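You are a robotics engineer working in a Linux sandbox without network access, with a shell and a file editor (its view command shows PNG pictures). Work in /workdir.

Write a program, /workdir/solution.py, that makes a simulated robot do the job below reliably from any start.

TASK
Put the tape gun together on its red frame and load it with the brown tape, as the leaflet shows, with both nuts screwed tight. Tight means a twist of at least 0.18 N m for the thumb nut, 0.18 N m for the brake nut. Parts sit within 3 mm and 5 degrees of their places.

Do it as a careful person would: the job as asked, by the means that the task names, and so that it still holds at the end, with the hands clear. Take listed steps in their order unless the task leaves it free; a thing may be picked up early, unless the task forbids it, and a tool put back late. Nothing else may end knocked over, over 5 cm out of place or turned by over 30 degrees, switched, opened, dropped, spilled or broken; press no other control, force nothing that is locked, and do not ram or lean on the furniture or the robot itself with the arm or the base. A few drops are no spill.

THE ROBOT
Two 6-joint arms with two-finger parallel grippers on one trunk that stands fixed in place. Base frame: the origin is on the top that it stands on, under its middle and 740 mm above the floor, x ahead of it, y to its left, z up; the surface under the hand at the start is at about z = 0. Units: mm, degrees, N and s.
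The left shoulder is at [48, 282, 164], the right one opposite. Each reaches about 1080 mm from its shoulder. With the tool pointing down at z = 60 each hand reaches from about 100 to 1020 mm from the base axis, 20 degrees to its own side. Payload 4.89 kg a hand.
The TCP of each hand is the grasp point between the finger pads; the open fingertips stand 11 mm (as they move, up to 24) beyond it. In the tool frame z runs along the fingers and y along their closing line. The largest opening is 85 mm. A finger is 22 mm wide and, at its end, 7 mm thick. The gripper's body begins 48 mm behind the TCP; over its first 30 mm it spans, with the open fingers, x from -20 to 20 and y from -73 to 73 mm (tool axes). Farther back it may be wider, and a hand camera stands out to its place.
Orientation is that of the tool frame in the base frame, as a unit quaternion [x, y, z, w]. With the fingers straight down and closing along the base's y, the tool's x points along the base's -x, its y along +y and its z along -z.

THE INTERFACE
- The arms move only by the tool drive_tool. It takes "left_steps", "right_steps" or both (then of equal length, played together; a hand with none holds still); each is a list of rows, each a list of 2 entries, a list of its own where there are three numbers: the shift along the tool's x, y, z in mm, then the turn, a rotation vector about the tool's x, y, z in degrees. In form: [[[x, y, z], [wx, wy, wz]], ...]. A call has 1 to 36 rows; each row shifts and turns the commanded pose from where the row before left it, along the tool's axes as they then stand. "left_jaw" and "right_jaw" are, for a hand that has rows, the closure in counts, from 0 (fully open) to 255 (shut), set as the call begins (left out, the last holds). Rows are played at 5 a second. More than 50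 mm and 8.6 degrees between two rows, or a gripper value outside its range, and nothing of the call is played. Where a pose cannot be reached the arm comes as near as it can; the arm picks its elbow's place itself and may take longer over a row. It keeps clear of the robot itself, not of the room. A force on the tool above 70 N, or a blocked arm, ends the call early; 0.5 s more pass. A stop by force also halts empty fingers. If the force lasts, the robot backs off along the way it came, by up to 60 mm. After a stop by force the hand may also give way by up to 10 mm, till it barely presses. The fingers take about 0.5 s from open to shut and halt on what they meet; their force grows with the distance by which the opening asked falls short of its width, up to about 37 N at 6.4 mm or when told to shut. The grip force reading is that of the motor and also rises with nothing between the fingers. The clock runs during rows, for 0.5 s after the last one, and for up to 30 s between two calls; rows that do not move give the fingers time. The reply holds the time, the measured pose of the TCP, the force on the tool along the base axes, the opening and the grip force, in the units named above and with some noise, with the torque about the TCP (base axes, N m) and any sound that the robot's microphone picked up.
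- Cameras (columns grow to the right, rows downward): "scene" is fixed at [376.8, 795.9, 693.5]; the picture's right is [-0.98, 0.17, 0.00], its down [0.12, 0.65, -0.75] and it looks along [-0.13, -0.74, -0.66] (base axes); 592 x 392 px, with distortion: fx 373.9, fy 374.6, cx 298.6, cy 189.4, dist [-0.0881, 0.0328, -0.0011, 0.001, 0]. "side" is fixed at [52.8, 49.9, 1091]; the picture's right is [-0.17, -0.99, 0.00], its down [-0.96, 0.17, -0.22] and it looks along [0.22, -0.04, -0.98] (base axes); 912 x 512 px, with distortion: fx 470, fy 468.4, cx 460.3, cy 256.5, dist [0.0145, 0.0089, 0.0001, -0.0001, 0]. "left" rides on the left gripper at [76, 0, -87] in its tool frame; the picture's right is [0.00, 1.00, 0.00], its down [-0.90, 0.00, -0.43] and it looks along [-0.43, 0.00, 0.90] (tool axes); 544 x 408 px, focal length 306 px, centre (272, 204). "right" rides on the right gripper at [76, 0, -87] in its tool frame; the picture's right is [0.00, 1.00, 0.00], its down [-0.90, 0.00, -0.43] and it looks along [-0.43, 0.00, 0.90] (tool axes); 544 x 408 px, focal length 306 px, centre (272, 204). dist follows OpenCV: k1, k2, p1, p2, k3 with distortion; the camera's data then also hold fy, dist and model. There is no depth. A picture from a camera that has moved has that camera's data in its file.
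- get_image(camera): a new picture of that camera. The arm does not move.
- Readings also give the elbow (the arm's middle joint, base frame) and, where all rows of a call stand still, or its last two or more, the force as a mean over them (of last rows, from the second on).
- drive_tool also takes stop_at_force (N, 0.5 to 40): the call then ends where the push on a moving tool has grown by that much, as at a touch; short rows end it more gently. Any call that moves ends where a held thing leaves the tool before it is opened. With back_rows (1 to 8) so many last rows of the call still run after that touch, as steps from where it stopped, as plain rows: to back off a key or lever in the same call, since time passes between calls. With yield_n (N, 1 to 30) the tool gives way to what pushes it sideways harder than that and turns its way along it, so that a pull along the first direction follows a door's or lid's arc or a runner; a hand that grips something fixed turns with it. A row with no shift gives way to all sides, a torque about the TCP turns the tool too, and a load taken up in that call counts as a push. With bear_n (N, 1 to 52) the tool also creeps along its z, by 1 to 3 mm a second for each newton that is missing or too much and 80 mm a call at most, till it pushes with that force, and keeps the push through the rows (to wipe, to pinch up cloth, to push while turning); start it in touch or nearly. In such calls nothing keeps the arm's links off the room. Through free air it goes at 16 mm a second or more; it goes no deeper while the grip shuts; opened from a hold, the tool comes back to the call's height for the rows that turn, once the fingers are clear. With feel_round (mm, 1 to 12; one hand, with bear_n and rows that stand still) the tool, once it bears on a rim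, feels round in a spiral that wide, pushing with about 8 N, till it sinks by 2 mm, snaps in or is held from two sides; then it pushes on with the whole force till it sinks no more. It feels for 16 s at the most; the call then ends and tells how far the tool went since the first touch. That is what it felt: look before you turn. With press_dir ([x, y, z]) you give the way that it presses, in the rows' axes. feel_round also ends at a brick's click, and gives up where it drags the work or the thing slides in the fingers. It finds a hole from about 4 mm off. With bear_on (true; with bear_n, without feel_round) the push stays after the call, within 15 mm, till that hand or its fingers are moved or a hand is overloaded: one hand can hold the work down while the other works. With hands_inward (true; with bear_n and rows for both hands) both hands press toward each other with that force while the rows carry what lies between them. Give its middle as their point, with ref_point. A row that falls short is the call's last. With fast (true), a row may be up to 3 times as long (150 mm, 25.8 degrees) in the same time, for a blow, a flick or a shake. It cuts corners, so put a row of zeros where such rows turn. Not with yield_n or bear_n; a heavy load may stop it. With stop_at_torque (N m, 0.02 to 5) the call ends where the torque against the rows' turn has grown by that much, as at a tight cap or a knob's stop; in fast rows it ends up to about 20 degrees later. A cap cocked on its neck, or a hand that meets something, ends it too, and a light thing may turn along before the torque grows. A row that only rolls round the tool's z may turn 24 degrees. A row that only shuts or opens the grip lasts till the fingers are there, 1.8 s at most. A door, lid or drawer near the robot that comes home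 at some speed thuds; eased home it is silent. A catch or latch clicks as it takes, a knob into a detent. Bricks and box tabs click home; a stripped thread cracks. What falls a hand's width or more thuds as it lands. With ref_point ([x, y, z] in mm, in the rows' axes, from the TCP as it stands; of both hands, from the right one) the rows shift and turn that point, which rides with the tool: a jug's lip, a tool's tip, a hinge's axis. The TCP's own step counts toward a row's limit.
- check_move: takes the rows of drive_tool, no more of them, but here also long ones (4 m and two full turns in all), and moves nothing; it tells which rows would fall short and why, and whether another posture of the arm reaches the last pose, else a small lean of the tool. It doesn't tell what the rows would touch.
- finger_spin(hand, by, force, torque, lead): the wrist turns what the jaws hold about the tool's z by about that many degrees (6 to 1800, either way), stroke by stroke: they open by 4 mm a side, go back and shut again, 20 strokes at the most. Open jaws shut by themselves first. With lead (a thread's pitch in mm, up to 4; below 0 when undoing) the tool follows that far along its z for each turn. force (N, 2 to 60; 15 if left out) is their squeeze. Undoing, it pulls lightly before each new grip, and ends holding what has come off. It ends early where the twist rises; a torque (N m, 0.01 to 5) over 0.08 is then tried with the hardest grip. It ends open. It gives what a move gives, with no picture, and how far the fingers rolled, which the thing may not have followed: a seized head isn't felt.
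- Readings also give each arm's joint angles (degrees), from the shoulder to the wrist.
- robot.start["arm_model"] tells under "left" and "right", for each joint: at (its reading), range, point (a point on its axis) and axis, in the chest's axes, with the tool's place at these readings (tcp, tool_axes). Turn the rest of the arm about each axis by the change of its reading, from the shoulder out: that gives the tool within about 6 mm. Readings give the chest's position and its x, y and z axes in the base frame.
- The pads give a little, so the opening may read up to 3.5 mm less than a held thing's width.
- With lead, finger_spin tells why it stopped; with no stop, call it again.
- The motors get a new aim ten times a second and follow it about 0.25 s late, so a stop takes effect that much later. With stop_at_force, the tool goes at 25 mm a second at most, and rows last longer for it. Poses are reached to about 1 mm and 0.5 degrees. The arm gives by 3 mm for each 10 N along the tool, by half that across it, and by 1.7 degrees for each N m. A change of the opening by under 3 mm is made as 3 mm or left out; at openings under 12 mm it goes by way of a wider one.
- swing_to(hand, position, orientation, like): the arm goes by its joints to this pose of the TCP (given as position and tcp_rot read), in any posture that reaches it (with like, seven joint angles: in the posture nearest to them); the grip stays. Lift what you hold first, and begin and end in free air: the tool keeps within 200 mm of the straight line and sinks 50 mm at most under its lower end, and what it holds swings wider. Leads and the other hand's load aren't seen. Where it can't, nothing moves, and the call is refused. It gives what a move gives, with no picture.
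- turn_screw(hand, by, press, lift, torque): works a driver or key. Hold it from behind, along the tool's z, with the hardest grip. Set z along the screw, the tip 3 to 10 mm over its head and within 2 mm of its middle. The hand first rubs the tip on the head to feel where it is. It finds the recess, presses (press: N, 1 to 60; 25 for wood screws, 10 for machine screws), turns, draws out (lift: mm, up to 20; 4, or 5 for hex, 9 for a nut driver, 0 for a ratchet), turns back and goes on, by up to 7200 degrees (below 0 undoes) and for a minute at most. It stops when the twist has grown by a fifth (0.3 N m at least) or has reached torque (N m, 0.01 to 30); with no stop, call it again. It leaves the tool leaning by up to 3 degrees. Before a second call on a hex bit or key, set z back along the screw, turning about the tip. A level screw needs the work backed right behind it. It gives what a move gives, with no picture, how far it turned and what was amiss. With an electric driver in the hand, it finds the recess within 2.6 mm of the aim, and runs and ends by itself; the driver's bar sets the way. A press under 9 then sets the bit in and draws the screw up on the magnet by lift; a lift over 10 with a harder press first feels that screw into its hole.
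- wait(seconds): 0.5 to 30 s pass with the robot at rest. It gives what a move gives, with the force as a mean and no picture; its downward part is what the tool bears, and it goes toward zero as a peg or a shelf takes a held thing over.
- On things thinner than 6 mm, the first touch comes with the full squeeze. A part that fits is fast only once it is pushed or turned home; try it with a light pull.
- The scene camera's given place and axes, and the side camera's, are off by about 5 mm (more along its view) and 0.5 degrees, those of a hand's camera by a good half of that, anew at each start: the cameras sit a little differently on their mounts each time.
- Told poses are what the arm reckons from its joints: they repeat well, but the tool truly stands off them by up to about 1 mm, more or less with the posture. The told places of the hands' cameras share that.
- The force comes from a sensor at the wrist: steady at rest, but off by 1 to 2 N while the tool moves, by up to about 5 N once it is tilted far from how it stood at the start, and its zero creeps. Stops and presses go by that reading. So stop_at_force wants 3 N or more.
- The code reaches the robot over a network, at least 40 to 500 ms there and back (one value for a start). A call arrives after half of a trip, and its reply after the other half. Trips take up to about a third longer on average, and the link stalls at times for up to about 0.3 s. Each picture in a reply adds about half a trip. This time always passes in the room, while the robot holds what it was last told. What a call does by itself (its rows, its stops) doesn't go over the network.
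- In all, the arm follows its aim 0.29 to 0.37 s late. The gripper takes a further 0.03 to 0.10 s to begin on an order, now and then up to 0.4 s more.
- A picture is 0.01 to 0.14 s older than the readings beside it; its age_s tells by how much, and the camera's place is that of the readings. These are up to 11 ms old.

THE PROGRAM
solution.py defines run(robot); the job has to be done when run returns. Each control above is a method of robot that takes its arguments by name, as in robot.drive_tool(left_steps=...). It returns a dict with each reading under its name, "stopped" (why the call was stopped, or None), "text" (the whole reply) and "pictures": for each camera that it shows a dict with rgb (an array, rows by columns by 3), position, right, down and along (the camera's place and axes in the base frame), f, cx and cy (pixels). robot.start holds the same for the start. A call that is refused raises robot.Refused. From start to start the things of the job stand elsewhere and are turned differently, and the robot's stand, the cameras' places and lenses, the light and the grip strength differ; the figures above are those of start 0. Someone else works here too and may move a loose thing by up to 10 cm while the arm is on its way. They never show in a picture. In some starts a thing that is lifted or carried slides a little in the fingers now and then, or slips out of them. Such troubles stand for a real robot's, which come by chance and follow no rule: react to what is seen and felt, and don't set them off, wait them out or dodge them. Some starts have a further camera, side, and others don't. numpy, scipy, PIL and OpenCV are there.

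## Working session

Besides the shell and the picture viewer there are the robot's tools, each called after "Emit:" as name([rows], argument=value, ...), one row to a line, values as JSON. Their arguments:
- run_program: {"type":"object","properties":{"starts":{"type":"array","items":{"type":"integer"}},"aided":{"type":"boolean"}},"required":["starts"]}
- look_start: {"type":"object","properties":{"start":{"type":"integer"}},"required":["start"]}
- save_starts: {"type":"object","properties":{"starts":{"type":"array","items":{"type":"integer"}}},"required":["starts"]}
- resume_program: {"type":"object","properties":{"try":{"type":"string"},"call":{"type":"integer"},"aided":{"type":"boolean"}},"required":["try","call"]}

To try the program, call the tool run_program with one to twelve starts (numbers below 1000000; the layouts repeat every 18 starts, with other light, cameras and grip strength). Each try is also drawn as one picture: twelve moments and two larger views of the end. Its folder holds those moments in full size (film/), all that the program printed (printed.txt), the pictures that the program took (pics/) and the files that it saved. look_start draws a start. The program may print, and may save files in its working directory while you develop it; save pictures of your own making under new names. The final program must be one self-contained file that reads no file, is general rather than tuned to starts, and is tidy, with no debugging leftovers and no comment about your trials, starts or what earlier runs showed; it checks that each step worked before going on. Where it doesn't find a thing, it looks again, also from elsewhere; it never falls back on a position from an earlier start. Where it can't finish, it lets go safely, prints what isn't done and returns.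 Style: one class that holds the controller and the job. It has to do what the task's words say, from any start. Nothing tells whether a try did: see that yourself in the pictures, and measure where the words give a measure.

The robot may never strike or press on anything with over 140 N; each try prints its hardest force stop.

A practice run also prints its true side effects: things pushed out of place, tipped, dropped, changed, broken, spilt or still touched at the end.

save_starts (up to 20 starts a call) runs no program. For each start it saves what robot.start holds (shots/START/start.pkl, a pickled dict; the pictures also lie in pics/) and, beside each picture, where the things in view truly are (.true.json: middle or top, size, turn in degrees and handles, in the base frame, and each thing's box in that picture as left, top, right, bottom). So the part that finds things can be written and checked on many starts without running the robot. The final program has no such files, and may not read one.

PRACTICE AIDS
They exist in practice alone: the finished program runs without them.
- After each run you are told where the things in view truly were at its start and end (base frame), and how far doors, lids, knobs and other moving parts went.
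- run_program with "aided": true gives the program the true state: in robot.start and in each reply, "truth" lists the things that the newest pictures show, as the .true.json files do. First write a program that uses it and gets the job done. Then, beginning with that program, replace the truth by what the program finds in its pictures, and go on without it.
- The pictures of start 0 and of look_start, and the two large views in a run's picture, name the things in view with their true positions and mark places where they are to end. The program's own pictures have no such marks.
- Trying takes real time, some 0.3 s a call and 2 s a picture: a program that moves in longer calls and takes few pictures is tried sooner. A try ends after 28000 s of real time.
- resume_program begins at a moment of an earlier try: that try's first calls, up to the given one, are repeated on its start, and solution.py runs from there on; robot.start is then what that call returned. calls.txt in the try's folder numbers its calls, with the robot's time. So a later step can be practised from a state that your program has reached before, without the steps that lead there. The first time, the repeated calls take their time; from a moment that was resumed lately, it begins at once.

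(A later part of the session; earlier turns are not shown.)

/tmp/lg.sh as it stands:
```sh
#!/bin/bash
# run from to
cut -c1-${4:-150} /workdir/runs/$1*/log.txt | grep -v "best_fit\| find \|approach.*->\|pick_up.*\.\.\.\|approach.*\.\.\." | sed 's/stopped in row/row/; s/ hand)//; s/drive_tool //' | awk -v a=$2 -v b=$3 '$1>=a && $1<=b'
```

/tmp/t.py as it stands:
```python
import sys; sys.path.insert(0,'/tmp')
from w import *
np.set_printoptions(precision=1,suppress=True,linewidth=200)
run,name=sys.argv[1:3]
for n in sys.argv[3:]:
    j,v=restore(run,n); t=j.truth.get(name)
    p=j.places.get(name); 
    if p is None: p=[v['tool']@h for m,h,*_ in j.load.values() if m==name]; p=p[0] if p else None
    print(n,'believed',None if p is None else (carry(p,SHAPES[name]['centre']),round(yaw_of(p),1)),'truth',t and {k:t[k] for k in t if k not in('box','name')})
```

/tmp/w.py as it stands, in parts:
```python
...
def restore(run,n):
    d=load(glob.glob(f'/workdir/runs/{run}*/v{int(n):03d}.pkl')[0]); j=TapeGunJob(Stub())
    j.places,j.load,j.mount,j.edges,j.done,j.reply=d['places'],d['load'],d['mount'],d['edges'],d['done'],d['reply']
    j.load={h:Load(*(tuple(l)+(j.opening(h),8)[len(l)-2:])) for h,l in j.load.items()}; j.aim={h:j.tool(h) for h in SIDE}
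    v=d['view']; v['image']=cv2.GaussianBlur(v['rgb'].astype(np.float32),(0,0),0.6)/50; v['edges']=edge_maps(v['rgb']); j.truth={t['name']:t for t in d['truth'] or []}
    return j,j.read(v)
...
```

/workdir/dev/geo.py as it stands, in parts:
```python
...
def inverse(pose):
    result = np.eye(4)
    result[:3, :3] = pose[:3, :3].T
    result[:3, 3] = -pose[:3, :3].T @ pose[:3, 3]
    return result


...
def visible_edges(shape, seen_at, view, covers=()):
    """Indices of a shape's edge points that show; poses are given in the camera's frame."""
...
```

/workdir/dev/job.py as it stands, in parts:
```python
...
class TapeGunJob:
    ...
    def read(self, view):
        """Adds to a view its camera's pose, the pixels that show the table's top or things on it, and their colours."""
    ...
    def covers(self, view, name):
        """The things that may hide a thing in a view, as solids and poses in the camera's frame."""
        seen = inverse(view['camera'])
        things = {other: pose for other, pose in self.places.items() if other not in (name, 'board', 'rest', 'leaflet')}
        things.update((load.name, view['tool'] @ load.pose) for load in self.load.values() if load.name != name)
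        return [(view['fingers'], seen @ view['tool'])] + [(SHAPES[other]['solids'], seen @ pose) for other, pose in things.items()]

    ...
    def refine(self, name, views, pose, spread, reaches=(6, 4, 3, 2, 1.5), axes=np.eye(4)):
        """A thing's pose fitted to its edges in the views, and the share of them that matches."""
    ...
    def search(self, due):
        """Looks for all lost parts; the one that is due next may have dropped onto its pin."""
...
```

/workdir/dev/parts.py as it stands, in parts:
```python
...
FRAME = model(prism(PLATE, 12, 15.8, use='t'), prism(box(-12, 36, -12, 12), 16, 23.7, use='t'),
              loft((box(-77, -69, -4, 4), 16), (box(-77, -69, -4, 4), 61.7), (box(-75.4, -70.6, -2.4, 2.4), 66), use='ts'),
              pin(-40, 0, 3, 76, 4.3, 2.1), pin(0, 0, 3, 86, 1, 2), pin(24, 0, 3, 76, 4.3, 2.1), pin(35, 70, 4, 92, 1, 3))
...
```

Emit:
run_program(starts=[43,44,47,48,49,50,51,52], aided=true)

```text
start 43: the program ran to its end; ended at 1091 s after 427 calls; force stops 0; side effects: none; picture: runs/017_start43/film.png
truly, at the start (base frame, mm): wiper flap middle [211.0, 69.0, 26.0], turned -138.0 degrees; pressure roller middle [316.0, 470.0, 26.0], turned 79.0 degrees; pistol grip middle [255.0, 302.0, 22.0], turned 30.0 degrees; cheek bar middle [415.0, 263.0, 14.0], turned -69.0 degrees; tape hub middle [159.0, -154.0, 26.0], turned 144.0 degrees; parcel tape middle [419.0, -218.0, 24.0], turned 65.0 degrees; brake disc middle [249.0, -353.0, 5.0], turned 137.0 degrees; thumb nut middle [343.0, 173.0, 8.0], turned -44.0 degrees; brake nut middle [260.0, -64.0, 8.0], turned 176.0 degrees; leaflet middle [634.0, 78.0, 133.0], turned -91.0 degrees; rib rest middle [415.0, 263.0, 6.0], turned 21.0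 degrees; tape gun frame middle [431.0, 2.0, 52.0], turned -90.0 degrees
truly, at the end (base frame, mm): wiper flap middle [409.0, 66.0, 42.0], turned -90.0 degrees; pressure roller middle [388.0, 31.0, 42.0], turned 70.0 degrees; pistol grip middle [334.0, -29.0, 46.0], turned -89.0 degrees; cheek bar middle [388.0, 15.0, 70.0], turned -89.0 degrees; tape hub middle [458.0, -43.0, 42.0], turned -180.0 degrees; parcel tape middle [457.0, -42.0, 43.0], turned 66.0 degrees; brake disc middle [458.0, -43.0, 73.0], turned 165.0 degrees; thumb nut middle [388.0, -9.0, 80.0], turned -150.0 degrees; brake nut middle [458.0, -43.0, 86.0], turned 84.0 degrees
Fitting the pressure roller: a part slipped out of the fingers.
done 9 time 1091.2 cpu 67

start 44: the program ran to its end; ended at 1363 s after 498 calls; force stops 0; side effects: none; picture: runs/017_start44/film.png
truly, at the start (base frame, mm): wiper flap middle [326.0, 127.0, 26.0], turned -175.0 degrees; pressure roller middle [86.0, 27.0, 26.0], turned -78.0 degrees; pistol grip middle [395.0, 328.0, 22.0], turned 37.0 degrees; cheek bar middle [460.0, 131.0, 14.0], turned -66.0 degrees; tape hub middle [234.0, -272.0, 26.0], turned 24.0 degrees; parcel tape middle [460.0, -459.0, 24.0], turned -66.0 degrees; brake disc middle [191.0, -62.0, 5.0], turned -73.0 degrees; thumb nut middle [319.0, 48.0, 8.0], turned -173.0 degrees; brake nut middle [331.0, -307.0, 8.0], turned 124.0 degrees; leaflet middle [630.0, -63.0, 133.0], turned -90.0 degrees; tape gun frame middle [431.0, -98.0, 52.0], turned -90.0 degrees; rib rest middle [460.0, 131.0, 6.0], turned 24.0 degrees
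truly, at the end (base frame, mm): wiper flap middle [408.0, -35.0, 42.0], turned -90.0 degrees; pressure roller middle [387.0, -68.0, 42.0], turned 152.0 degrees; pistol grip middle [334.0, -129.0, 46.0], turned -90.0 degrees; cheek bar middle [388.0, -85.0, 70.0], turned -89.0 degrees; tape hub middle [458.0, -143.0, 42.0], turned 1.0 degrees; parcel tape middle [457.0, -143.0, 43.0], turned -107.0 degrees; brake disc middle [457.0, -144.0, 73.0], turned -59.0 degrees; thumb nut middle [388.0, -109.0, 80.0], turned 110.0 degrees; brake nut middle [458.0, -143.0, 86.0], turned 99.0 degrees
Fitting the pressure roller: a part slipped out of the fingers.
Fitting the pressure roller: a part slipped out of the fingers.
done 9 time 1363.0 cpu 81

start 47: the program ran to its end; ended at 1015 s after 393 calls; force stops 0; side effects: none; picture: runs/017_start47/film.png
truly, at the start (base frame, mm): wiper flap middle [276.0, 212.0, 26.0], turned 127.0 degrees; pressure roller middle [67.0, 274.0, 26.0], turned 115.0 degrees; pistol grip middle [328.0, 341.0, 22.0], turned -69.0 degrees; cheek bar middle [366.0, 141.0, 14.0], turned -62.0 degrees; tape hub middle [135.0, -52.0, 26.0], turned -163.0 degrees; parcel tape middle [438.0, -380.0, 24.0], turned 119.0 degrees; brake disc middle [208.0, -285.0, 5.0], turned 131.0 degrees; thumb nut middle [273.0, -167.0, 8.0], turned 120.0 degrees; brake nut middle [337.0, -241.0, 8.0], turned -98.0 degrees; leaflet middle [582.0, 2.0, 133.0], turned -90.0 degrees; rib rest middle [366.0, 141.0, 6.0], turned 28.0 degrees; tape gun frame middle [381.0, -48.0, 52.0], turned -90.0 degrees
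truly, at the end (base frame, mm): wiper flap middle [358.0, 16.0, 42.0], turned -89.0 degrees; pressure roller middle [338.0, -18.0, 42.0], turned 150.0 degrees; pistol grip middle [284.0, -78.0, 46.0], turned -89.0 degrees; cheek bar middle [338.0, -35.0, 70.0], turned -89.0 degrees; tape hub middle [408.0, -93.0, 42.0], turned 90.0 degrees; parcel tape middle [408.0, -93.0, 43.0], turned 167.0 degrees; brake disc middle [408.0, -93.0, 73.0], turned 164.0 degrees; thumb nut middle [338.0, -58.0, 80.0], turned 87.0 degrees; brake nut middle [408.0, -92.0, 86.0], turned -108.0 degrees
Fitting the brake disc: the fingers did not close on the brake disc as they should.
done 9 time 1014.5 cpu 65

start 48: the program ran to its end; ended at 5046 s after 2485 calls; force stops 0; side effects: none; picture: runs/017_start48/film.png
truly, at the start (base frame, mm): wiper flap middle [348.0, 240.0, 26.0], turned -148.0 degrees; pressure roller middle [279.0, 134.0, 26.0], turned -72.0 degrees; pistol grip middle [474.0, 415.0, 22.0], turned -13.0 degrees; cheek bar middle [467.0, 257.0, 14.0], turned -99.0 degrees; tape hub middle [208.0, -149.0, 26.0], turned 58.0 degrees; parcel tape middle [514.0, -288.0, 24.0], turned -78.0 degrees; brake disc middle [508.0, -145.0, 5.0], turned 68.0 degrees; thumb nut middle [263.0, -49.0, 8.0], turned 79.0 degrees; brake nut middle [212.0, -359.0, 8.0], turned -95.0 degrees; leaflet middle [640.0, 113.0, 133.0], turned -89.0 degrees; rib rest middle [467.0, 257.0, 6.0], turned -9.0 degrees; tape gun frame middle [431.0, 2.0, 52.0], turned -90.0 degrees
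truly, at the end (base frame, mm): wiper flap middle [505.0, 3.0, 45.0], turned -168.0 degrees; pressure roller middle [466.0, 22.0, 45.0], turned 157.0 degrees; pistol grip middle [402.0, 69.0, 49.0], turned -175.0 degrees; cheek bar middle [449.0, 19.0, 73.0], turned -175.0 degrees; tape hub middle [474.0, -47.0, 45.0], turned -2.0 degrees; parcel tape middle [476.0, -64.0, 71.0], turned -120.0 degrees; brake disc middle [508.0, -145.0, 5.0], turned 68.0 degrees; thumb nut middle [427.0, 17.0, 83.0], turned -22.0 degrees; brake nut middle [212.0, -359.0, 8.0], turned -95.0 degrees
Fitting the pressure roller: a part slipped out of the fingers.
Fitting the tape hub: a part slipped out of the fingers.
Fitting the tape hub: the tape hub stays 3 mm above its seat.
Fitting the tape hub: the tape hub stays 3 mm above its seat.
Fitting the tape hub: the tape hub stays 3 mm above its seat.
Fitting the tape hub: the tape hub stays 3 mm above its seat.
Fitting the parcel tape: the parcel tape does not show on its pin.
Fitting the parcel tape: the parcel tape is nowhere to be seen.
Fitting the parcel tape: the parcel tape is nowhere to be seen.
Fitting the parcel tape: the parcel tape is nowhere to be seen.
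Fitting the parcel tape: the parcel tape is nowhere to be seen.
Fitting the parcel tape: the parcel tape is nowhere to be seen.
Fitting the parcel tape: the parcel tape is nowhere to be seen.
Fitting the parcel tape: the parcel tape is nowhere to be seen.
Fitting the parcel tape: the parcel tape is nowhere to be seen.
Fitting the parcel tape: the parcel tape is nowhere to be seen.
Fitting the parcel tape: the parcel tape is nowhere to be seen.
Fitting the parcel tape: the parcel tape is nowhere to be seen.
Fitting the parcel tape: the parcel tape is nowhere to be seen.
Fitting the parcel tape: the parcel tape is nowhere to be seen.
Fitting the parcel tape: the parcel tape is nowhere to be seen.
Fitting the parcel tape: no hand can get at the parcel tape.
Fitting the parcel tape: the parcel tape is nowhere to be seen.
Fitting the parcel tape: the parcel tape is nowhere to be seen.
Fitting the parcel tape: the parcel tape is nowhere to be seen.
Fitting the parcel tape: the parcel tape is nowhere to be seen.
Stopped: the parcel tape could not be fitted. Not fitted: parcel tape, brake disc, brake nut.
done 6 time 5046.0 cpu 644

start 49: the program ran to its end; ended at 1022 s after 390 calls; force stops 0; side effects: none; picture: runs/017_start49/film.png
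truly, at the start (base frame, mm): wiper flap middle [125.0, 110.0, 26.0], turned -47.0 degrees; pressure roller middle [330.0, 221.0, 26.0], turned -24.0 degrees; pistol grip middle [234.0, 351.0, 22.0], turned -139.0 degrees; cheek bar middle [287.0, 126.0, 14.0], turned -117.0 degrees; tape hub middle [226.0, -77.0, 26.0], turned -99.0 degrees; parcel tape middle [205.0, -229.0, 24.0], turned -15.0 degrees; brake disc middle [303.0, -255.0, 5.0], turned 98.0 degrees; thumb nut middle [217.0, 7.0, 8.0], turned 159.0 degrees; brake nut middle [528.0, -283.0, 8.0], turned -105.0 degrees; leaflet middle [583.0, 81.0, 133.0], turned -91.0 degrees; tape gun frame middle [381.0, -48.0, 52.0], turned -90.0 degrees; rib rest middle [287.0, 126.0, 6.0], turned -27.0 degrees
truly, at the end (base frame, mm): wiper flap middle [359.0, 15.0, 42.0], turned -90.0 degrees; pressure roller middle [337.0, -19.0, 42.0], turned -11.0 degrees; pistol grip middle [283.0, -78.0, 46.0], turned -90.0 degrees; cheek bar middle [338.0, -35.0, 70.0], turned -90.0 degrees; tape hub middle [408.0, -94.0, 42.0], turned -90.0 degrees; parcel tape middle [407.0, -93.0, 43.0], turned -14.0 degrees; brake disc middle [407.0, -94.0, 73.0], turned 114.0 degrees; thumb nut middle [337.0, -59.0, 80.0], turned 84.0 degrees; brake nut middle [407.0, -94.0, 86.0], turned -147.0 degrees; rib rest middle [287.0, 126.0, 6.0], turned -27.0 degrees
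done 9 time 1022.4 cpu 66

start 50: the program ran to its end; ended at 1092 s after 401 calls; force stops 0; side effects: none; picture: runs/017_start50/film.png
truly, at the start (base frame, mm): wiper flap middle [128.0, 30.0, 26.0], turned 83.0 degrees; pressure roller middle [250.0, 87.0, 26.0], turned 100.0 degrees; pistol grip middle [304.0, 384.0, 22.0], turned 80.0 degrees; cheek bar middle [429.0, 210.0, 14.0], turned -70.0 degrees; tape hub middle [283.0, -232.0, 26.0], turned 1.0 degrees; parcel tape middle [398.0, -407.0, 24.0], turned -41.0 degrees; brake disc middle [202.0, -372.0, 5.0], turned 18.0 degrees; thumb nut middle [189.0, -42.0, 8.0], turned 115.0 degrees; brake nut middle [584.0, -242.0, 8.0], turned 56.0 degrees; leaflet middle [634.0, 40.0, 133.0], turned -87.0 degrees; tape gun frame middle [431.0, 2.0, 52.0], turned -90.0 degrees; rib rest middle [429.0, 210.0, 6.0], turned 20.0 degrees
truly, at the end (base frame, mm): wiper flap middle [409.0, 65.0, 42.0], turned -90.0 degrees; pressure roller middle [387.0, 31.0, 42.0], turned 115.0 degrees; pistol grip middle [334.0, -29.0, 46.0], turned -90.0 degrees; cheek bar middle [388.0, 14.0, 70.0], turned -90.0 degrees; tape hub middle [458.0, -43.0, 42.0], turned 0.0 degrees; parcel tape middle [457.0, -43.0, 43.0], turned -85.0 degrees; brake disc middle [458.0, -44.0, 73.0], turned 119.0 degrees; thumb nut middle [387.0, -9.0, 80.0], turned 110.0 degrees; brake nut middle [458.0, -44.0, 86.0], turned 61.0 degrees
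Fitting the brake disc: the hand cannot go down to the brake disc.
Fitting the brake disc: the hand cannot go down to the brake disc.
done 9 time 1091.9 cpu 65

start 51: the program ran to its end; ended at 1124 s after 386 calls; force stops 0; side effects: none; picture: runs/017_start51/film.png
truly, at the start (base frame, mm): wiper flap middle [133.0, 22.0, 26.0], turned -23.0 degrees; pressure roller middle [277.0, 260.0, 26.0], turned -149.0 degrees; pistol grip middle [478.0, 392.0, 22.0], turned 74.0 degrees; cheek bar middle [421.0, 159.0, 14.0], turned -67.0 degrees; tape hub middle [299.0, -296.0, 26.0], turned 129.0 degrees; parcel tape middle [498.0, -349.0, 24.0], turned -35.0 degrees; brake disc middle [412.0, -458.0, 5.0], turned -48.0 degrees; thumb nut middle [129.0, 153.0, 8.0], turned -103.0 degrees; brake nut middle [439.0, -216.0, 8.0], turned 126.0 degrees; leaflet middle [637.0, -6.0, 133.0], turned -91.0 degrees; tape gun frame middle [431.0, -48.0, 52.0], turned -90.0 degrees; rib rest middle [421.0, 159.0, 6.0], turned 23.0 degrees
truly, at the end (base frame, mm): wiper flap middle [409.0, 17.0, 42.0], turned -89.0 degrees; pressure roller middle [388.0, -18.0, 42.0], turned -138.0 degrees; pistol grip middle [333.0, -77.0, 46.0], turned -90.0 degrees; cheek bar middle [388.0, -34.0, 70.0], turned -90.0 degrees; tape hub middle [458.0, -92.0, 42.0], turned -180.0 degrees; parcel tape middle [458.0, -92.0, 43.0], turned 10.0 degrees; brake disc middle [457.0, -92.0, 73.0], turned 14.0 degrees; thumb nut middle [387.0, -58.0, 80.0], turned 150.0 degrees; brake nut middle [458.0, -92.0, 86.0], turned 43.0 degrees
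done 9 time 1124.0 cpu 59

start 52: the program ran to its end; ended at 1018 s after 396 calls; force stops 0; side effects: none; picture: runs/017_start52/film.png
truly, at the start (base frame, mm): wiper flap middle [376.0, 32.0, 26.0], turned -84.0 degrees; pressure roller middle [376.0, 248.0, 26.0], turned 118.0 degrees; pistol grip middle [150.0, 265.0, 22.0], turned -145.0 degrees; cheek bar middle [311.0, 125.0, 14.0], turned -85.0 degrees; tape hub middle [110.0, -250.0, 26.0], turned -98.0 degrees; parcel tape middle [393.0, -381.0, 24.0], turned 143.0 degrees; brake disc middle [197.0, -67.0, 5.0], turned -99.0 degrees; thumb nut middle [160.0, 27.0, 8.0], turned -173.0 degrees; brake nut middle [116.0, -117.0, 8.0], turned -158.0 degrees; leaflet middle [525.0, -71.0, 133.0], turned -90.0 degrees; rib rest middle [311.0, 125.0, 6.0], turned 5.0 degrees; tape gun frame middle [331.0, -98.0, 52.0], turned -90.0 degrees
truly, at the end (base frame, mm): wiper flap middle [309.0, -34.0, 42.0], turned -89.0 degrees; pressure roller middle [287.0, -69.0, 42.0], turned 47.0 degrees; pistol grip middle [234.0, -129.0, 46.0], turned -90.0 degrees; cheek bar middle [288.0, -86.0, 70.0], turned -90.0 degrees; tape hub middle [358.0, -143.0, 42.0], turned 0.0 degrees; parcel tape middle [357.0, -144.0, 43.0], turned -172.0 degrees; brake disc middle [357.0, -143.0, 73.0], turned -83.0 degrees; thumb nut middle [287.0, -109.0, 80.0], turned 129.0 degrees; brake nut middle [358.0, -143.0, 86.0], turned 154.0 degrees
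done 9 time 1018.4 cpu 71
```

```bash
cd /workdir; /tmp/lg.sh 017_start48 170 350 175 | grep -v "choose\|obstacle\|sight.*True"
```

```text
 173   336    ! left [282.4, 69.9, 39.6] F[-1.0, 0.2, 1.6] w27.6 row 20 (left: touch
 173   336     lower left <282.7 69.9 35.2 y-74.9 t45.0> -> 4.41
 185   360     look v032 right <280.1 80.4 101.9 y44.9 t0.2> w84.4
 189   369     lower right <279.7 79.6 46.6 y45.0 t0.1> -> -0.56
 193   374     look v033 right <279.8 79.4 66.7 y44.8 t0.3> w27.6
 193   374       in hand pressure roller: shift [-0.1 -0.4  0.2] turn [-0.1 -0.1 -0. ] 
 193   374   put_on_pin pressure roller Plan(14 right w28 o50 at<388.0 32.1 61.6 y74.9 t0.0>) ...
 197   380     look v034 right <387.7 31.9 159.6 y74.7 t0.5> w27.6
 197   380       in hand pressure roller: shift [-0.1 -0.   0.1] turn [0.1 0.  0. ] 
 200   390     lower right <388.0 32.0 60.1 y74.9 t0.3> 8 -> 1.98
 203   396   put_on_pin pressure roller Plan(14 right w28 o50 at<388.0 32.1 61.6 y74.9 t0.0>) -> 0.48
 203   396   inspect pressure roller right ...
 206   399     look v035 right <387.3 31.8 129.2 y74.7 t0.1> w85.2
 206   399   inspect pressure roller right -> 0.94
 206   399 install pistol grip ...
 210   404     look v036 right <262.7 -49.2 101.2 y43.8 t0.3> w85.2
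 214   414     lower right <263.2 -48.7 27.6 y43.8 t0.0> -> 0.95
 218   419     look v037 right <263.5 -48.7 51.0 y43.8 t0.3> w27.6
 218   419       in hand thumb nut: shift [ 0.  -0.3  0. ] turn [-0. -0.  0.] 
 218   419   put_down right (arr(1, 4, 4)) ...
 221   425    ! right [200.1, -39.4, 28.3] F[0.5, 0.2, 0.9] w27.6 row 10 (right: touch
 221   425     lower right <199.9 -39.6 24.5 y45.0 t0.1> -> 3.78
 231   444     look v038 left <476.3 437.4 101.4 y-90.1 t0.2> w84.4
 235   455     lower left <475.7 436.9 28.6 y-90.7 t0.0> -> 0.40
 239   460     look v039 left <475.4 436.8 51.0 y-90.6 t0.3> w38.0
 239   460       in hand pistol grip: shift [ 0.1  0.5 -0.2] turn [-0.  -0.1 -0. ] 
 239   460   put_on_pin pistol grip Plan(25 left w38.5 o60.5 at<355.2 -25.9 52.7 y-167.5 t0.0>) ...
 244   472     look v040 left <355.7 -25.6 141.7 y-167.5 t0.2> w38.0
 244   472       in hand pistol grip: shift [ 0. -0. -0.] turn [ 0.1 -0.2  0.1] 
 248   483    ! left [354.9, -25.1, 52.8] F[0.7, 0.2, -0.6] w38.0 row 25 (left: touch
 248   483     lower left <354.8 -25.1 51.6 y-167.3 t0.6> 4 -> 1.20
 251   489   put_on_pin pistol grip Plan(25 left w38.5 o60.5 at<355.2 -25.9 52.7 y-167.5 t0.0>) -> -0.30
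 251   489   inspect pistol grip left ...
 254   492     look v041 left <354.8 -25.1 128.1 y-167.5 t0.4> w84.8
 254   492   inspect pistol grip left -> 0.16
 254   492 install cheek bar ...
 262   510     look v042 right <466.4 256.2 101.1 y81.1 t0.4> w84.8
 266   520     lower right <466.9 256.0 28.5 y80.7 t0.0> -> -0.25
 270   525     look v043 right <466.4 256.2 51.3 y80.7 t0.2> w28.0
 270   525       in hand cheek bar: shift [-0.1 -0.4  0. ] turn [ 0.   0.  -0.2] 
 270   525   put_on_pin cheek bar Plan(29 right w28 o50 at<387.6 14.2 84.6 y90.0 t0.0>) ...
 274   532     look v044 right <387.6 14.9 131.7 y90.1 t0.2> w28.0
 274   532       in hand cheek bar: shift [ 0.3  0.  -0.2] turn [ 0. -0.  0.] 
 277   538     lower right <387.8 14.3 83.1 y89.9 t0.3> 6 -> 1.84
 280   544   put_on_pin cheek bar Plan(29 right w28 o50 at<387.6 14.2 84.6 y90.0 t0.0>) -> 0.34
 280   544   inspect cheek bar right ...
 283   547     look v045 right <388.0 14.8 128.5 y89.7 t0.4> w84.4
 283   547   inspect cheek bar right -> 1.16
 283   547 install thumb nut ...
 290   559     look v046 left <200.2 -39.5 116.8 y-60.6 t0.4> w84.8
 294   571     lower left <199.6 -39.4 28.4 y-60.3 t0.2> -> -1.14
 298   576     look v047 left <199.7 -39.0 48.4 y-60.1 t0.2> w27.6
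 298   576       in hand thumb nut: shift [0.2 0.1 0.1] turn [-0.  0.  0.] 
 298   576   put_on_pin thumb nut Plan(20 left w28 o50 at<388.5 -7.9 99.6 y-45.1 t0.0>) ...
 302   583     look v048 left <388.2 -8.7 140.3 y-45.1 t0.3> w27.6
 302   583       in hand thumb nut: shift [-0.1  0.1  0. ] turn [ 0.  0. -0.] 
 306   589    ! left [387.2, -7.9, 104.9] F[0.7, 0.7, 0.6] w27.6 row 8 (left: touch
 306   589     lower left <387.5 -7.7 97.2 y-44.6 t0.0> 8 -> 7.71
 309   594   put_on_pin thumb nut Plan(20 left w28 o50 at<388.5 -7.9 99.6 y-45.1 t0.0>) -> 6.21
 309   594   inspect thumb nut left ...
 312   598     look v049 left <387.3 -8.1 131.3 y-44.6 t0.2> w84.8
 312   598   inspect thumb nut left -> 5.45
 312   598   screw_down thumb nut ...
 316   602     look v050 left <387.4 -7.9 104.1 y-59.7 t0.1> w84.8
 319   608     lower left <387.5 -8.1 109.1 y-60.1 t0.0> -> -0.00
 320   670    ! finger_spin left [386.9, -8.0, 106.8] F[0.7, 0.3, -0.1] w41.6 fingers rolled: 1030.0
 321   730    ! finger_spin left [387.9, -8.5, 103.7] F[0.4, 0.0, -0.3] w41.6 fingers rolled: 900.0
 322   764    ! finger_spin left [389.2, -8.7, 102.5] F[0.1, 0.1, -0.5] w41.2 fingers rolled: 255.0 / stopped: the twist at the wrist rose to the torque asked for
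 323   766   press thumb nut ...
 327   769     look v051 left <387.7 -7.9 130.2 y-45.2 t0.1> w41.2
 330   776    ! left [388.2, -7.7, 111.8] F[0.1, 0.0, 0.9] w13.2 row 11 (left: touch
 330   776     lower left <388.1 -7.8 104.1 y-43.9 t0.0> -> 7.72
 331   777 install tape hub ...
 338   787     look v052 left <207.2 -148.9 101.1 y-77.1 t0.2> w85.2
 342   797     lower left <207.6 -148.5 49.7 y-77.0 t0.0> -> -0.48
 346   802     look v053 left <207.3 -148.6 70.8 y-77.1 t0.3> w26.8
 346   802       in hand tape hub: shift [-0.4  0.  -0.4] turn [0.  0.1 0.1] 
 346   802   put_on_pin tape hub Plan(6 left w27 o49 at<458.8 -41.4 65.7 y-43.9 t0.0>) ...
 350   811     look v054 left <458.9 -41.1 162.1 y-44.1 t0.3> w26.8
 350   811       in hand tape hub: shift [0.  0.  3.9] turn [-0.1 -0.1 -0.5] 
```

```bash
cd /workdir; /tmp/lg.sh 017_start48 351 560 175 | grep -v "choose\|obstacle\|sight.*True" | head -90; python3 /tmp/t.py 017_start48 'tape gun frame' 51 54 55 56 57 58 60 62 | cut -c1-150
```

```text
 353   820    ! left [458.4, -42.4, 92.0] F[-1.7, -1.9, 4.0] w7.2 row 24 (left: touch
 353   820     lower left <458.5 -41.5 67.4 y-44.4 t0.1> 8 RAISED a part slipped out of the fingers
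 353   820   put_on_pin tape hub Plan(6 left w27 o49 at<458.8 -41.4 65.7 y-43.9 t0.0>) RAISED a part slipped out of the fingers
 354   822   search tape hub ...
 358   830    ! left [469.1, 20.9, 256.5] F[0.3, -0.2, -0.5] w84.4 heard: thud, thud
 360   831     look v055 left <469.3 20.9 256.4 y-100.0 t15.1> w84.4
 364   839     look v056 left <398.4 -63.7 255.9 y19.7 t15.0> w84.4
 364   839     study tape hub <397.3 -55.2 16.0 y15.3 t0.0> ...
 368   852       look v057 left <403.0 -45.1 181.1 y-119.6 t15.2> w84.4
 372   858       look v058 left <415.8 -70.6 179.6 y-40.1 t0.0> w84.4
 376   865       look v059 left <388.2 -63.2 181.0 y39.8 t14.8> w84.4
 380   878     look v060 left <415.9 -66.6 143.3 y-31.9 t15.7> w84.4
 384   889     lower left <415.5 -66.8 65.2 y-31.6 t16.1> -> -0.74
 388   896     look v061 left <415.5 -66.6 161.1 y-31.9 t16.2> w55.6
 388   896       in hand tape hub: shift [ 0.4  0.4 -0.3] turn [-0.1  0.6  0.7] 
 388   896   put_on_pin tape hub Plan(56 left w55.6 o77.6 at<476.3 -58.6 59.8 y-44.0 t12.0>) ...
 392   901     look v062 left <476.8 -59.1 157.3 y-43.2 t12.9> w55.6
 392   901       in hand tape hub: shift [-0.1  0.   0.1] turn [-0.   0.4 -0.2] 
 395   912    ! left [476.0, -58.9, 63.4] F[0.1, 0.3, -0.4] w55.6 row 30 (left: touch
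 395   912     lower left <476.3 -58.7 58.2 y-43.6 t13.2> 8 -> 5.22
 398   917   put_on_pin tape hub Plan(56 left w55.6 o77.6 at<476.3 -58.6 59.8 y-44.0 t12.0>) -> 3.72
 398   917   inspect tape hub left ...
 401   921     look v063 left <476.2 -58.4 125.2 y-43.7 t13.0> w85.2
 401   921   inspect tape hub left -> 3.63
 401   921   press tape hub ...
 405   927     look v064 left <458.9 -40.6 97.2 y0.9 t0.6> w85.2
 408   935    ! left [460.6, -41.9, 95.3] F[0.4, 0.1, 4.0] w13.6 row 17 (left: touch
 408   935     lower left <458.5 -41.3 84.1 y1.0 t0.0> -> 11.21
 409   937   press tape hub RAISED the tape hub stays 3 mm above its seat
 409   937   press tape hub ...
 413   940     look v065 left <459.0 -41.3 129.5 y0.9 t0.3> w13.6
 416   947    ! left [460.9, -42.1, 94.8] F[0.0, 0.1, 3.2] w14.0 row 17 (left: touch
 416   947     lower left <458.5 -41.3 84.1 y1.0 t0.0> -> 10.71
 417   949   press tape hub RAISED the tape hub stays 3 mm above its seat
 417   949   press tape hub ...
 421   952     look v066 left <458.4 -41.8 129.7 y0.9 t0.3> w13.6
 424   960    ! left [460.3, -42.4, 94.6] F[-0.4, 0.5, 3.2] w14.0 row 17 (left: touch
 424   960     lower left <458.5 -41.3 84.1 y1.0 t0.0> -> 10.51
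 425   962   press tape hub RAISED the tape hub stays 3 mm above its seat
 425   962   press tape hub ...
 429   964     look v067 left <458.5 -40.8 129.6 y0.9 t0.4> w13.6
 432   972    ! left [460.5, -42.2, 94.8] F[-0.1, 0.3, 2.7] w14.0 row 17 (left: touch
 432   972     lower left <458.4 -41.7 84.1 y1.2 t0.0> -> 10.71
 433   974   press tape hub RAISED the tape hub stays 3 mm above its seat
 433   974   press tape hub ...
 437   976     look v068 left <458.9 -41.6 129.6 y1.4 t0.2> w13.6
 440   984    ! left [461.1, -42.5, 94.4] F[-0.1, 0.9, 3.0] w14.0 row 17 (left: touch
 440   984     lower left <458.4 -41.7 84.1 y1.2 t0.0> -> 10.31
 442   987 install parcel tape ...
 447   995     look v069 left <482.7 -318.6 101.4 y-46.5 t0.0> w85.2
 455  1011     look v070 right <536.6 -307.9 101.9 y-1.7 t0.2> w84.4
 459  1020     lower right <537.1 -308.8 55.0 y-1.8 t0.0> -> 0.08
 463  1025     look v071 right <536.2 -308.6 77.1 y-1.6 t0.3> w12.0
 463  1025       in hand parcel tape: shift [ 0.1  0.2 -0.2] turn [ 0.  -0.1  0. ] 
 463  1025   put_on_pin parcel tape Plan(26 right w11.5 o33.5 at<488.4 -10.3 74.1 y-43.8 t0.0>) ...
 467  1034     look v072 right <489.0 -9.7 168.6 y-43.5 t0.3> w12.0
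 467  1034       in hand parcel tape: shift [-0.  0. -0.] turn [-0.  0. -0.] 
 470  1041    ! right [488.9, -9.7, 130.0] F[0.6, 0.3, 0.2] w12.0 row 12 (right: touch
 470  1041     lower right <488.2 -9.3 72.6 y-43.7 t0.3> 8 -> 57.45
 472  1042     look v073 right <488.9 -9.7 130.0 y-44.0 t0.5> w12.0
 472  1042       in hand parcel tape: shift [-0.  -0.1 -0.3] turn [ 0.2  0.3 -0. ] 
 475  1049   put_on_pin parcel tape Plan(26 right w11.5 o33.5 at<488.4 -10.3 74.1 y-43.8 t0.0>) -> 55.95
 475  1049   inspect parcel tape right ...
 478  1052     look v074 right <488.5 -9.0 163.4 y-44.0 t0.5> w84.8
 478  1052   inspect parcel tape right RAISED the parcel tape does not show on its pin
 478  1052   search parcel tape ...
 485  1064     look v075 left <469.2 21.5 255.4 y-99.9 t15.3> w85.2
 491  1074     look v076 left <398.8 -62.0 256.2 y19.8 t15.0> w85.2
 491  1074     sight brake disc view -> False
 491  1074     study parcel tape <480.4 -70.3 16.0 y-11.7 t0.0> ...
 495  1086       look v077 left <486.0 -60.0 178.9 y-120.0 t15.0> w85.2
 499  1093       look v078 left <498.5 -86.1 177.3 y-40.3 t0.3> w85.2
 505  1102       look v079 left <471.6 -78.0 179.3 y39.7 t14.8> w85.2
 505  1102     study brake disc <507.7 -144.6 0.0 y-3.3 t0.0> ...
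 512  1119       look v080 right <520.6 -217.4 123.5 y-80.3 t21.5> w84.8
 516  1128       look v081 right <496.9 -148.7 144.2 y19.6 t15.0> w84.8
 520  1136       look v082 right <471.2 -80.8 123.0 y119.9 t21.9> w84.8
 526  1149     look v083 left <441.5 325.7 449.9 y-15.0 t0.4> w85.2
 530  1154     look v084 left <422.2 230.7 450.4 y7.4 t25.1> w85.2
 534  1159     look v085 left <361.5 62.9 449.9 y-12.2 t15.2> w85.2
 538  1163     look v086 left <239.8 76.9 449.9 y-36.0 t25.2> w85.2
 543  1169     look v087 right <442.2 -324.9 450.3 y15.0 t0.1> w84.8
 547  1174     look v088 right <421.7 -230.9 449.9 y-7.4 t25.0> w84.8
 553  1181     look v089 right <360.7 -63.0 449.4 y11.9 t15.1> w84.8
 559  1188     look v090 right <240.3 -77.8 449.7 y36.2 t25.3> w84.8
 559  1188     study parcel tape <480.6 -70.1 16.0 y9.4 t0.0> ...
51 believed None truth {'centre': [431.0, 3.0, 52.0], 'size': [155.0, 119.0, 80.0], 'yaw': -89.0, 'tilt': 0, 'foot_top_z': [12.0, 92.0]}
54 believed None truth {'centre': [431.0, 3.0, 52.0], 'size': [155.0, 119.0, 80.0], 'yaw': -89.0, 'tilt': 0, 'foot_top_z': [12.0, 92.0]}
55 believed None truth {'centre': [438.0, -23.0, 57.0], 'size': [155.0, 119.0, 80.0], 'yaw': -175.0, 'tilt': 4, 'foot_top_z': [10.0, 104.0]}
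56 believed None truth {'centre': [438.0, -23.0, 57.0], 'size': [155.0, 119.0, 80.0], 'yaw': -175.0, 'tilt': 4, 'foot_top_z': [10.0, 104.0]}
57 believed None truth {'centre': [438.0, -23.0, 57.0], 'size': [155.0, 119.0, 80.0], 'yaw': -175.0, 'tilt': 4, 'foot_top_z': [10.0, 104.0]}
58 believed None truth {'centre': [438.0, -23.0, 57.0], 'size': [155.0, 119.0, 80.0], 'yaw': -175.0, 'tilt': 4, 'foot_top_z': [10.0, 104.0]}
60 believed None truth {'centre': [438.0, -23.0, 57.0], 'size': [155.0, 119.0, 80.0], 'yaw': -175.0, 'tilt': 4, 'foot_top_z': [10.0, 104.0]}
62 believed None truth {'centre': [439.0, -24.0, 56.0], 'size': [155.0, 119.0, 80.0], 'yaw': -175.0, 'tilt': 1, 'foot_top_z': [14.0, 98.0]}
```

```bash
cd /workdir; awk '/install brake disc/,/put_on_pin brake disc/' runs/017_start47/log.txt | cut -c1-170 | grep -v "choose\|obstacle\|best_fit"; echo; awk '/install pressure roller/,/install pistol/' runs/017_start44/log.txt | cut -c1-170 | grep -v "choose.*roller ->\|obstacle\|best_fit\| find \|look\|\.\.\.$"; grep -h "left the tool" runs/017*/log.txt | cut -c1-120
```

```text
 302   712 install brake disc ...
 302   712   approach brake disc False ...
 306   717     look v049 left <208.4 -286.7 101.5 y-72.8 t0.0> w85.2
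 306   717       find brake disc (view) -> (<208.6 -286.3 0.0 y3.9 t0.0> 1.69)
 306   717     sight brake disc view -> True
 306   717   approach brake disc False -> Plan(23 left w32 o54 at<409.0 -92.2 92.8 y-43.9 t0.0>)
 306   717   pick_up brake disc Plan(23 left w32 o54 at<409.0 -92.2 92.8 y-43.9 t0.0>) ...
 310   727     lower left <208.6 -286.3 24.8 y-72.7 t0.0> -> 1.79
 312   731   pick_up brake disc Plan(23 left w32 o54 at<409.0 -92.2 92.8 y-43.9 t0.0>) RAISED the fingers did not close on the brake disc as they should
 313   734   approach brake disc False ...
 318   740     look v050 left <208.9 -286.1 100.4 y-42.7 t0.1> w85.2
 318   740       find brake disc (view) -> (<133.0 -250.3 0.0 y0.9 t0.0> 1.68)
 318   740     sight brake disc view -> True
 324   747     look v051 left <133.1 -250.2 100.2 y-72.5 t0.3> w85.2
 324   747       find brake disc (view) -> (<133.0 -250.5 0.0 y-176.3 t0.0> 1.71)
 324   747     sight brake disc view -> True
 324   747   approach brake disc False -> Plan(23 left w32 o54 at<409.0 -92.2 92.8 y-43.9 t0.0>)
 324   747   pick_up brake disc Plan(23 left w32 o54 at<409.0 -92.2 92.8 y-43.9 t0.0>) ...
 328   756     lower left <133.0 -250.5 24.8 y-72.7 t0.0> -> 0.31
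 332   761     look v052 left <132.9 -250.5 47.9 y-72.5 t0.2> w31.9
 332   761       in hand brake disc: shift [ 0.   0.1 -0.1] turn [ 0.1 -0.  -0. ] 
 332   761   put_on_pin brake disc Plan(23 left w32 o54 at<409.0 -92.2 92.8 y-43.9 t0.0>) ...

 111   235     choose pressure roller False -> Plan(33 right w28 o50 at<387.0 -69.5 61.2 y89.9 t12.0>)
 118   256     sight pressure roller view -> True
 118   256   approach pressure roller False -> Plan(33 right w28 o50 at<387.0 -69.5 61.2 y89.9 t12.0>)
 122   267     lower right <87.6 29.3 45.4 y-159.0 t12.0> -> -0.29
 126   272       in hand pressure roller: shift [-0.5 -1.5 -0.3] turn [-0.6  0.1  0.1] 
 129   282    ! drive_tool right [292.5, -13.7, 153.1] F[-0.5, 1.1, -0.3] w0.0 stopped in row 8 (right hand): the held thing left the tool; the commanded pose is now the 
 129   282   put_on_pin pressure roller Plan(33 right w28 o50 at<387.0 -69.5 61.2 y89.9 t12.0>) RAISED a part slipped out of the fingers
 153   332     choose pressure roller False -> Plan(43 left w28 o50 at<268.3 -28.3 39.8 y-45.0 t45.0>)
 158   347     sight pressure roller view -> True
 158   347   approach pressure roller False -> Plan(43 left w28 o50 at<268.3 -28.3 39.8 y-45.0 t45.0>)
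 162   360     lower left <283.9 14.4 30.0 y-82.6 t46.9> -> 1.03
 166   366       in hand pressure roller: shift [0.2 0.1 0.3] turn [ 0.1 -0.1 -0.1] 
 170   381    ! drive_tool left [267.4, -28.1, 40.3] F[-0.5, -0.7, 0.3] w27.9 stopped in row 10 (left hand): touch
 170   381     lower left <267.3 -27.5 35.9 y-44.9 t45.1> -> 4.41
 173   387     choose pressure roller False -> Plan(14 left w28 o50 at<387.0 -67.5 61.5 y-75.1 t0.0>)
 180   397     sight pressure roller view -> True
 180   397   approach pressure roller False -> Plan(14 left w28 o50 at<387.0 -67.5 61.5 y-75.1 t0.0>)
 184   408     lower left <279.5 -40.6 46.8 y-45.0 t0.2> -> -0.46
 188   413       in hand pressure roller: shift [-0.2  0.2  0.2] turn [-0.2 -0.1 -0. ] 
 190   416    ! drive_tool left [285.9, -42.8, 111.3] F[0.6, 0.2, -0.5] w0.0 stopped in row 5 (left hand): the held thing left the tool; the commanded pose is now the mea
 190   416   put_on_pin pressure roller Plan(14 left w28 o50 at<387.0 -67.5 61.5 y-75.1 t0.0>) RAISED a part slipped out of the fingers
 216   471     choose pressure roller False -> Plan(14 left w28 o50 at<387.0 -67.5 61.5 y-75.1 t0.0>)
 223   490     sight pressure roller view -> True
 223   490   approach pressure roller False -> Plan(14 left w28 o50 at<387.0 -67.5 61.5 y-75.1 t0.0>)
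 227   501     lower left <280.1 -40.7 45.6 y-48.1 t0.0> -> 0.24
 231   506       in hand pressure roller: shift [-0.2  0.1 -0. ] turn [0. 0. 0.] 
 235   514       in hand pressure roller: shift [-0.   0.   0.1] turn [-0.  0.  0.] 
 238   524     lower left <387.0 -67.5 60.5 y-74.8 t0.1> 8 -> 1.63
 242   532   put_on_pin pressure roller Plan(14 left w28 o50 at<387.0 -67.5 61.5 y-75.1 t0.0>) -> 0.13
 245   536   inspect pressure roller left -> -0.88
 129   233    ! drive_tool left [413.9, 340.1, 113.7] F[0.2, 0.1, 0.1] w0.0 stopped in row 21 (left hand): the held thin
 129   282    ! drive_tool right [292.5, -13.7, 153.1] F[-0.5, 1.1, -0.3] w0.0 stopped in row 8 (right hand): the held t
 190   416    ! drive_tool left [285.9, -42.8, 111.3] F[0.6, 0.2, -0.5] w0.0 stopped in row 5 (left hand): the held thin
 131   238    ! drive_tool right [337.5, 85.0, 156.6] F[-0.3, 0.2, 0.3] w0.0 stopped in row 11 (right hand): the held th
```

```bash
cd /workdir; cat > /tmp/a.py <<'E'
import sys,re; sys.path.insert(0,'/tmp')
from w import *
for run in ('017_start43','017_start44','017_start47','017_start49','017_start50','017_start51','017_start52','017_start48','015_start0'):
    L=open(f'/workdir/runs/{run}/log.txt').read().split('\n'); ctx=None; o=[]
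    for l in L:
        m=re.search(r'(put_on_pin|inspect|press|screw_down|pick_up|search|approach|put_down) (\w+ \w+).*\.\.\.$',l)
        if m: ctx=m[1],m[2]
        m=re.search(r'look v(\d+)',l)
        if m and ctx and ctx[0] in('put_on_pin','inspect','press','screw_down') and int(m[1])<76:
            j,v=restore(run,m[1]); f,mt=j.refine('frame',[v],j.places['frame'],(0.5,0.5,0.005,0.001,0.001,0.3),(4,3,2,1.5))
            n=len(visible_edges(FRAME,inverse(v['camera'])@f,v,j.covers(v,'frame')))
            o.append(f"{ctx[0][:2]}{ctx[1].split()[1][:2]}:{mt*100:.0f}/{n}")
    print(run,' '.join(o))
E
python3 /tmp/a.py
```

```text
017_start43 pufl:79/608 infl:81/479 puro:89/612 inro:88/561 pugr:52/283 pugr:88/286 ingr:83/241 puba:39/245 puba:88/250 inba:85/336 punu:80/210 innu:80/280 scnu:86/245 prnu:95/170 puhu:98/86 inhu:90/134 puta:97/98 inta:80/126 pudi:90/80 indi:92/106 punu:76/111 innu:91/104 scnu:87/102 prnu:86/104
017_start44 pufl:85/589 infl:77/480 puro:90/234 inro:88/515 pugr:86/302 ingr:84/231 puba:96/123 inba:84/227 punu:87/172 innu:83/285 scnu:90/217 prnu:88/172 puhu:99/81 inhu:81/135 puta:95/91 inta:84/121 pudi:76/78 pudi:91/69 indi:87/106 punu:97/69 punu:95/61
017_start47 pufl:78/616 infl:75/576 puro:83/613 inro:84/560 pugr:78/317 ingr:78/242 puba:94/118 inba:83/236 punu:79/312 innu:89/259 scnu:76/301 prnu:75/241 puhu:90/125 inhu:86/174 puta:94/98 inta:88/122 pudi:97/75 indi:90/105 punu:97/65 innu:97/62 scnu:92/61 prnu:97/60
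017_start49 pufl:83/617 infl:80/537 puro:76/615 inro:78/562 pugr:75/326 ingr:64/251 puba:83/247 inba:80/333 punu:89/199 innu:82/286 scnu:88/226 prnu:97/146 puhu:99/79 inhu:93/134 puta:91/87 inta:87/119 pudi:92/79 indi:93/104 punu:85/114 innu:82/103 scnu:80/102 prnu:78/108
017_start50 pufl:83/572 infl:77/476 puro:84/614 inro:85/561 pugr:77/293 pugr:81/154 pugr:80/229 ingr:70/223 puba:80/114 inba:77/226 punu:72/191 innu:76/287 scnu:83/208 prnu:71/258 puhu:100/81 inhu:82/133 puta:84/95 inta:73/119 pudi:69/91 indi:66/77 punu:81/68 punu:91/65 innu:93/61 scnu:86/58 prnu:87/85
017_start51 pufl:82/497 infl:78/482 puro:89/614 inro:87/560 pugr:87/310 ingr:88/236 puba:96/134 inba:79/232 punu:82/293 innu:84/259 scnu:80/300 prnu:80/248 puhu:96/81 inhu:90/134 puta:92/102 inta:87/126 pudi:92/116 indi:92/147 punu:100/70 innu:98/62 scnu:97/62 prnu:97/60
017_start52 pufl:87/597 infl:80/478 puro:86/245 inro:86/518 pugr:47/338 pugr:49/272 pugr:77/278 pugr:80/271 ingr:78/237 puba:95/134 inba:88/238 punu:81/290 innu:88/255 scnu:82/299 prnu:81/211 puhu:94/80 inhu:79/132 puta:94/85 inta:74/123 pudi:97/76 indi:79/106 punu:95/74 innu:95/62 scnu:89/61 prnu:67/58
017_start48 pufl:88/575 infl:88/479 puro:89/613 inro:84/561 pugr:85/264 ingr:87/210 puba:86/251 inba:84/333 punu:86/176 innu:85/283 scnu:87/229 prnu:83/259 puhu:99/81 puhu:22/32 inhu:24/91 prhu:19/152 prhu:28/158 prhu:22/158 prhu:32/157 prhu:30/157 puta:50/84 puta:54/128 inta:53/137
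015_start0 pufl:84/579 infl:83/478 puro:85/618 inro:88/561 pugr:89/109 ingr:86/178 puba:59/248 puba:51/244 puba:56/244 puba:46/245 inba:87/322 punu:87/203 innu:86/287 scnu:86/234 prnu:95/156 puhu:98/80 inhu:89/132 puta:98/86 inta:89/124 pudi:88/91 indi:92/105 punu:86/119 innu:93/104 scnu:80/102 prnu:92/105
```

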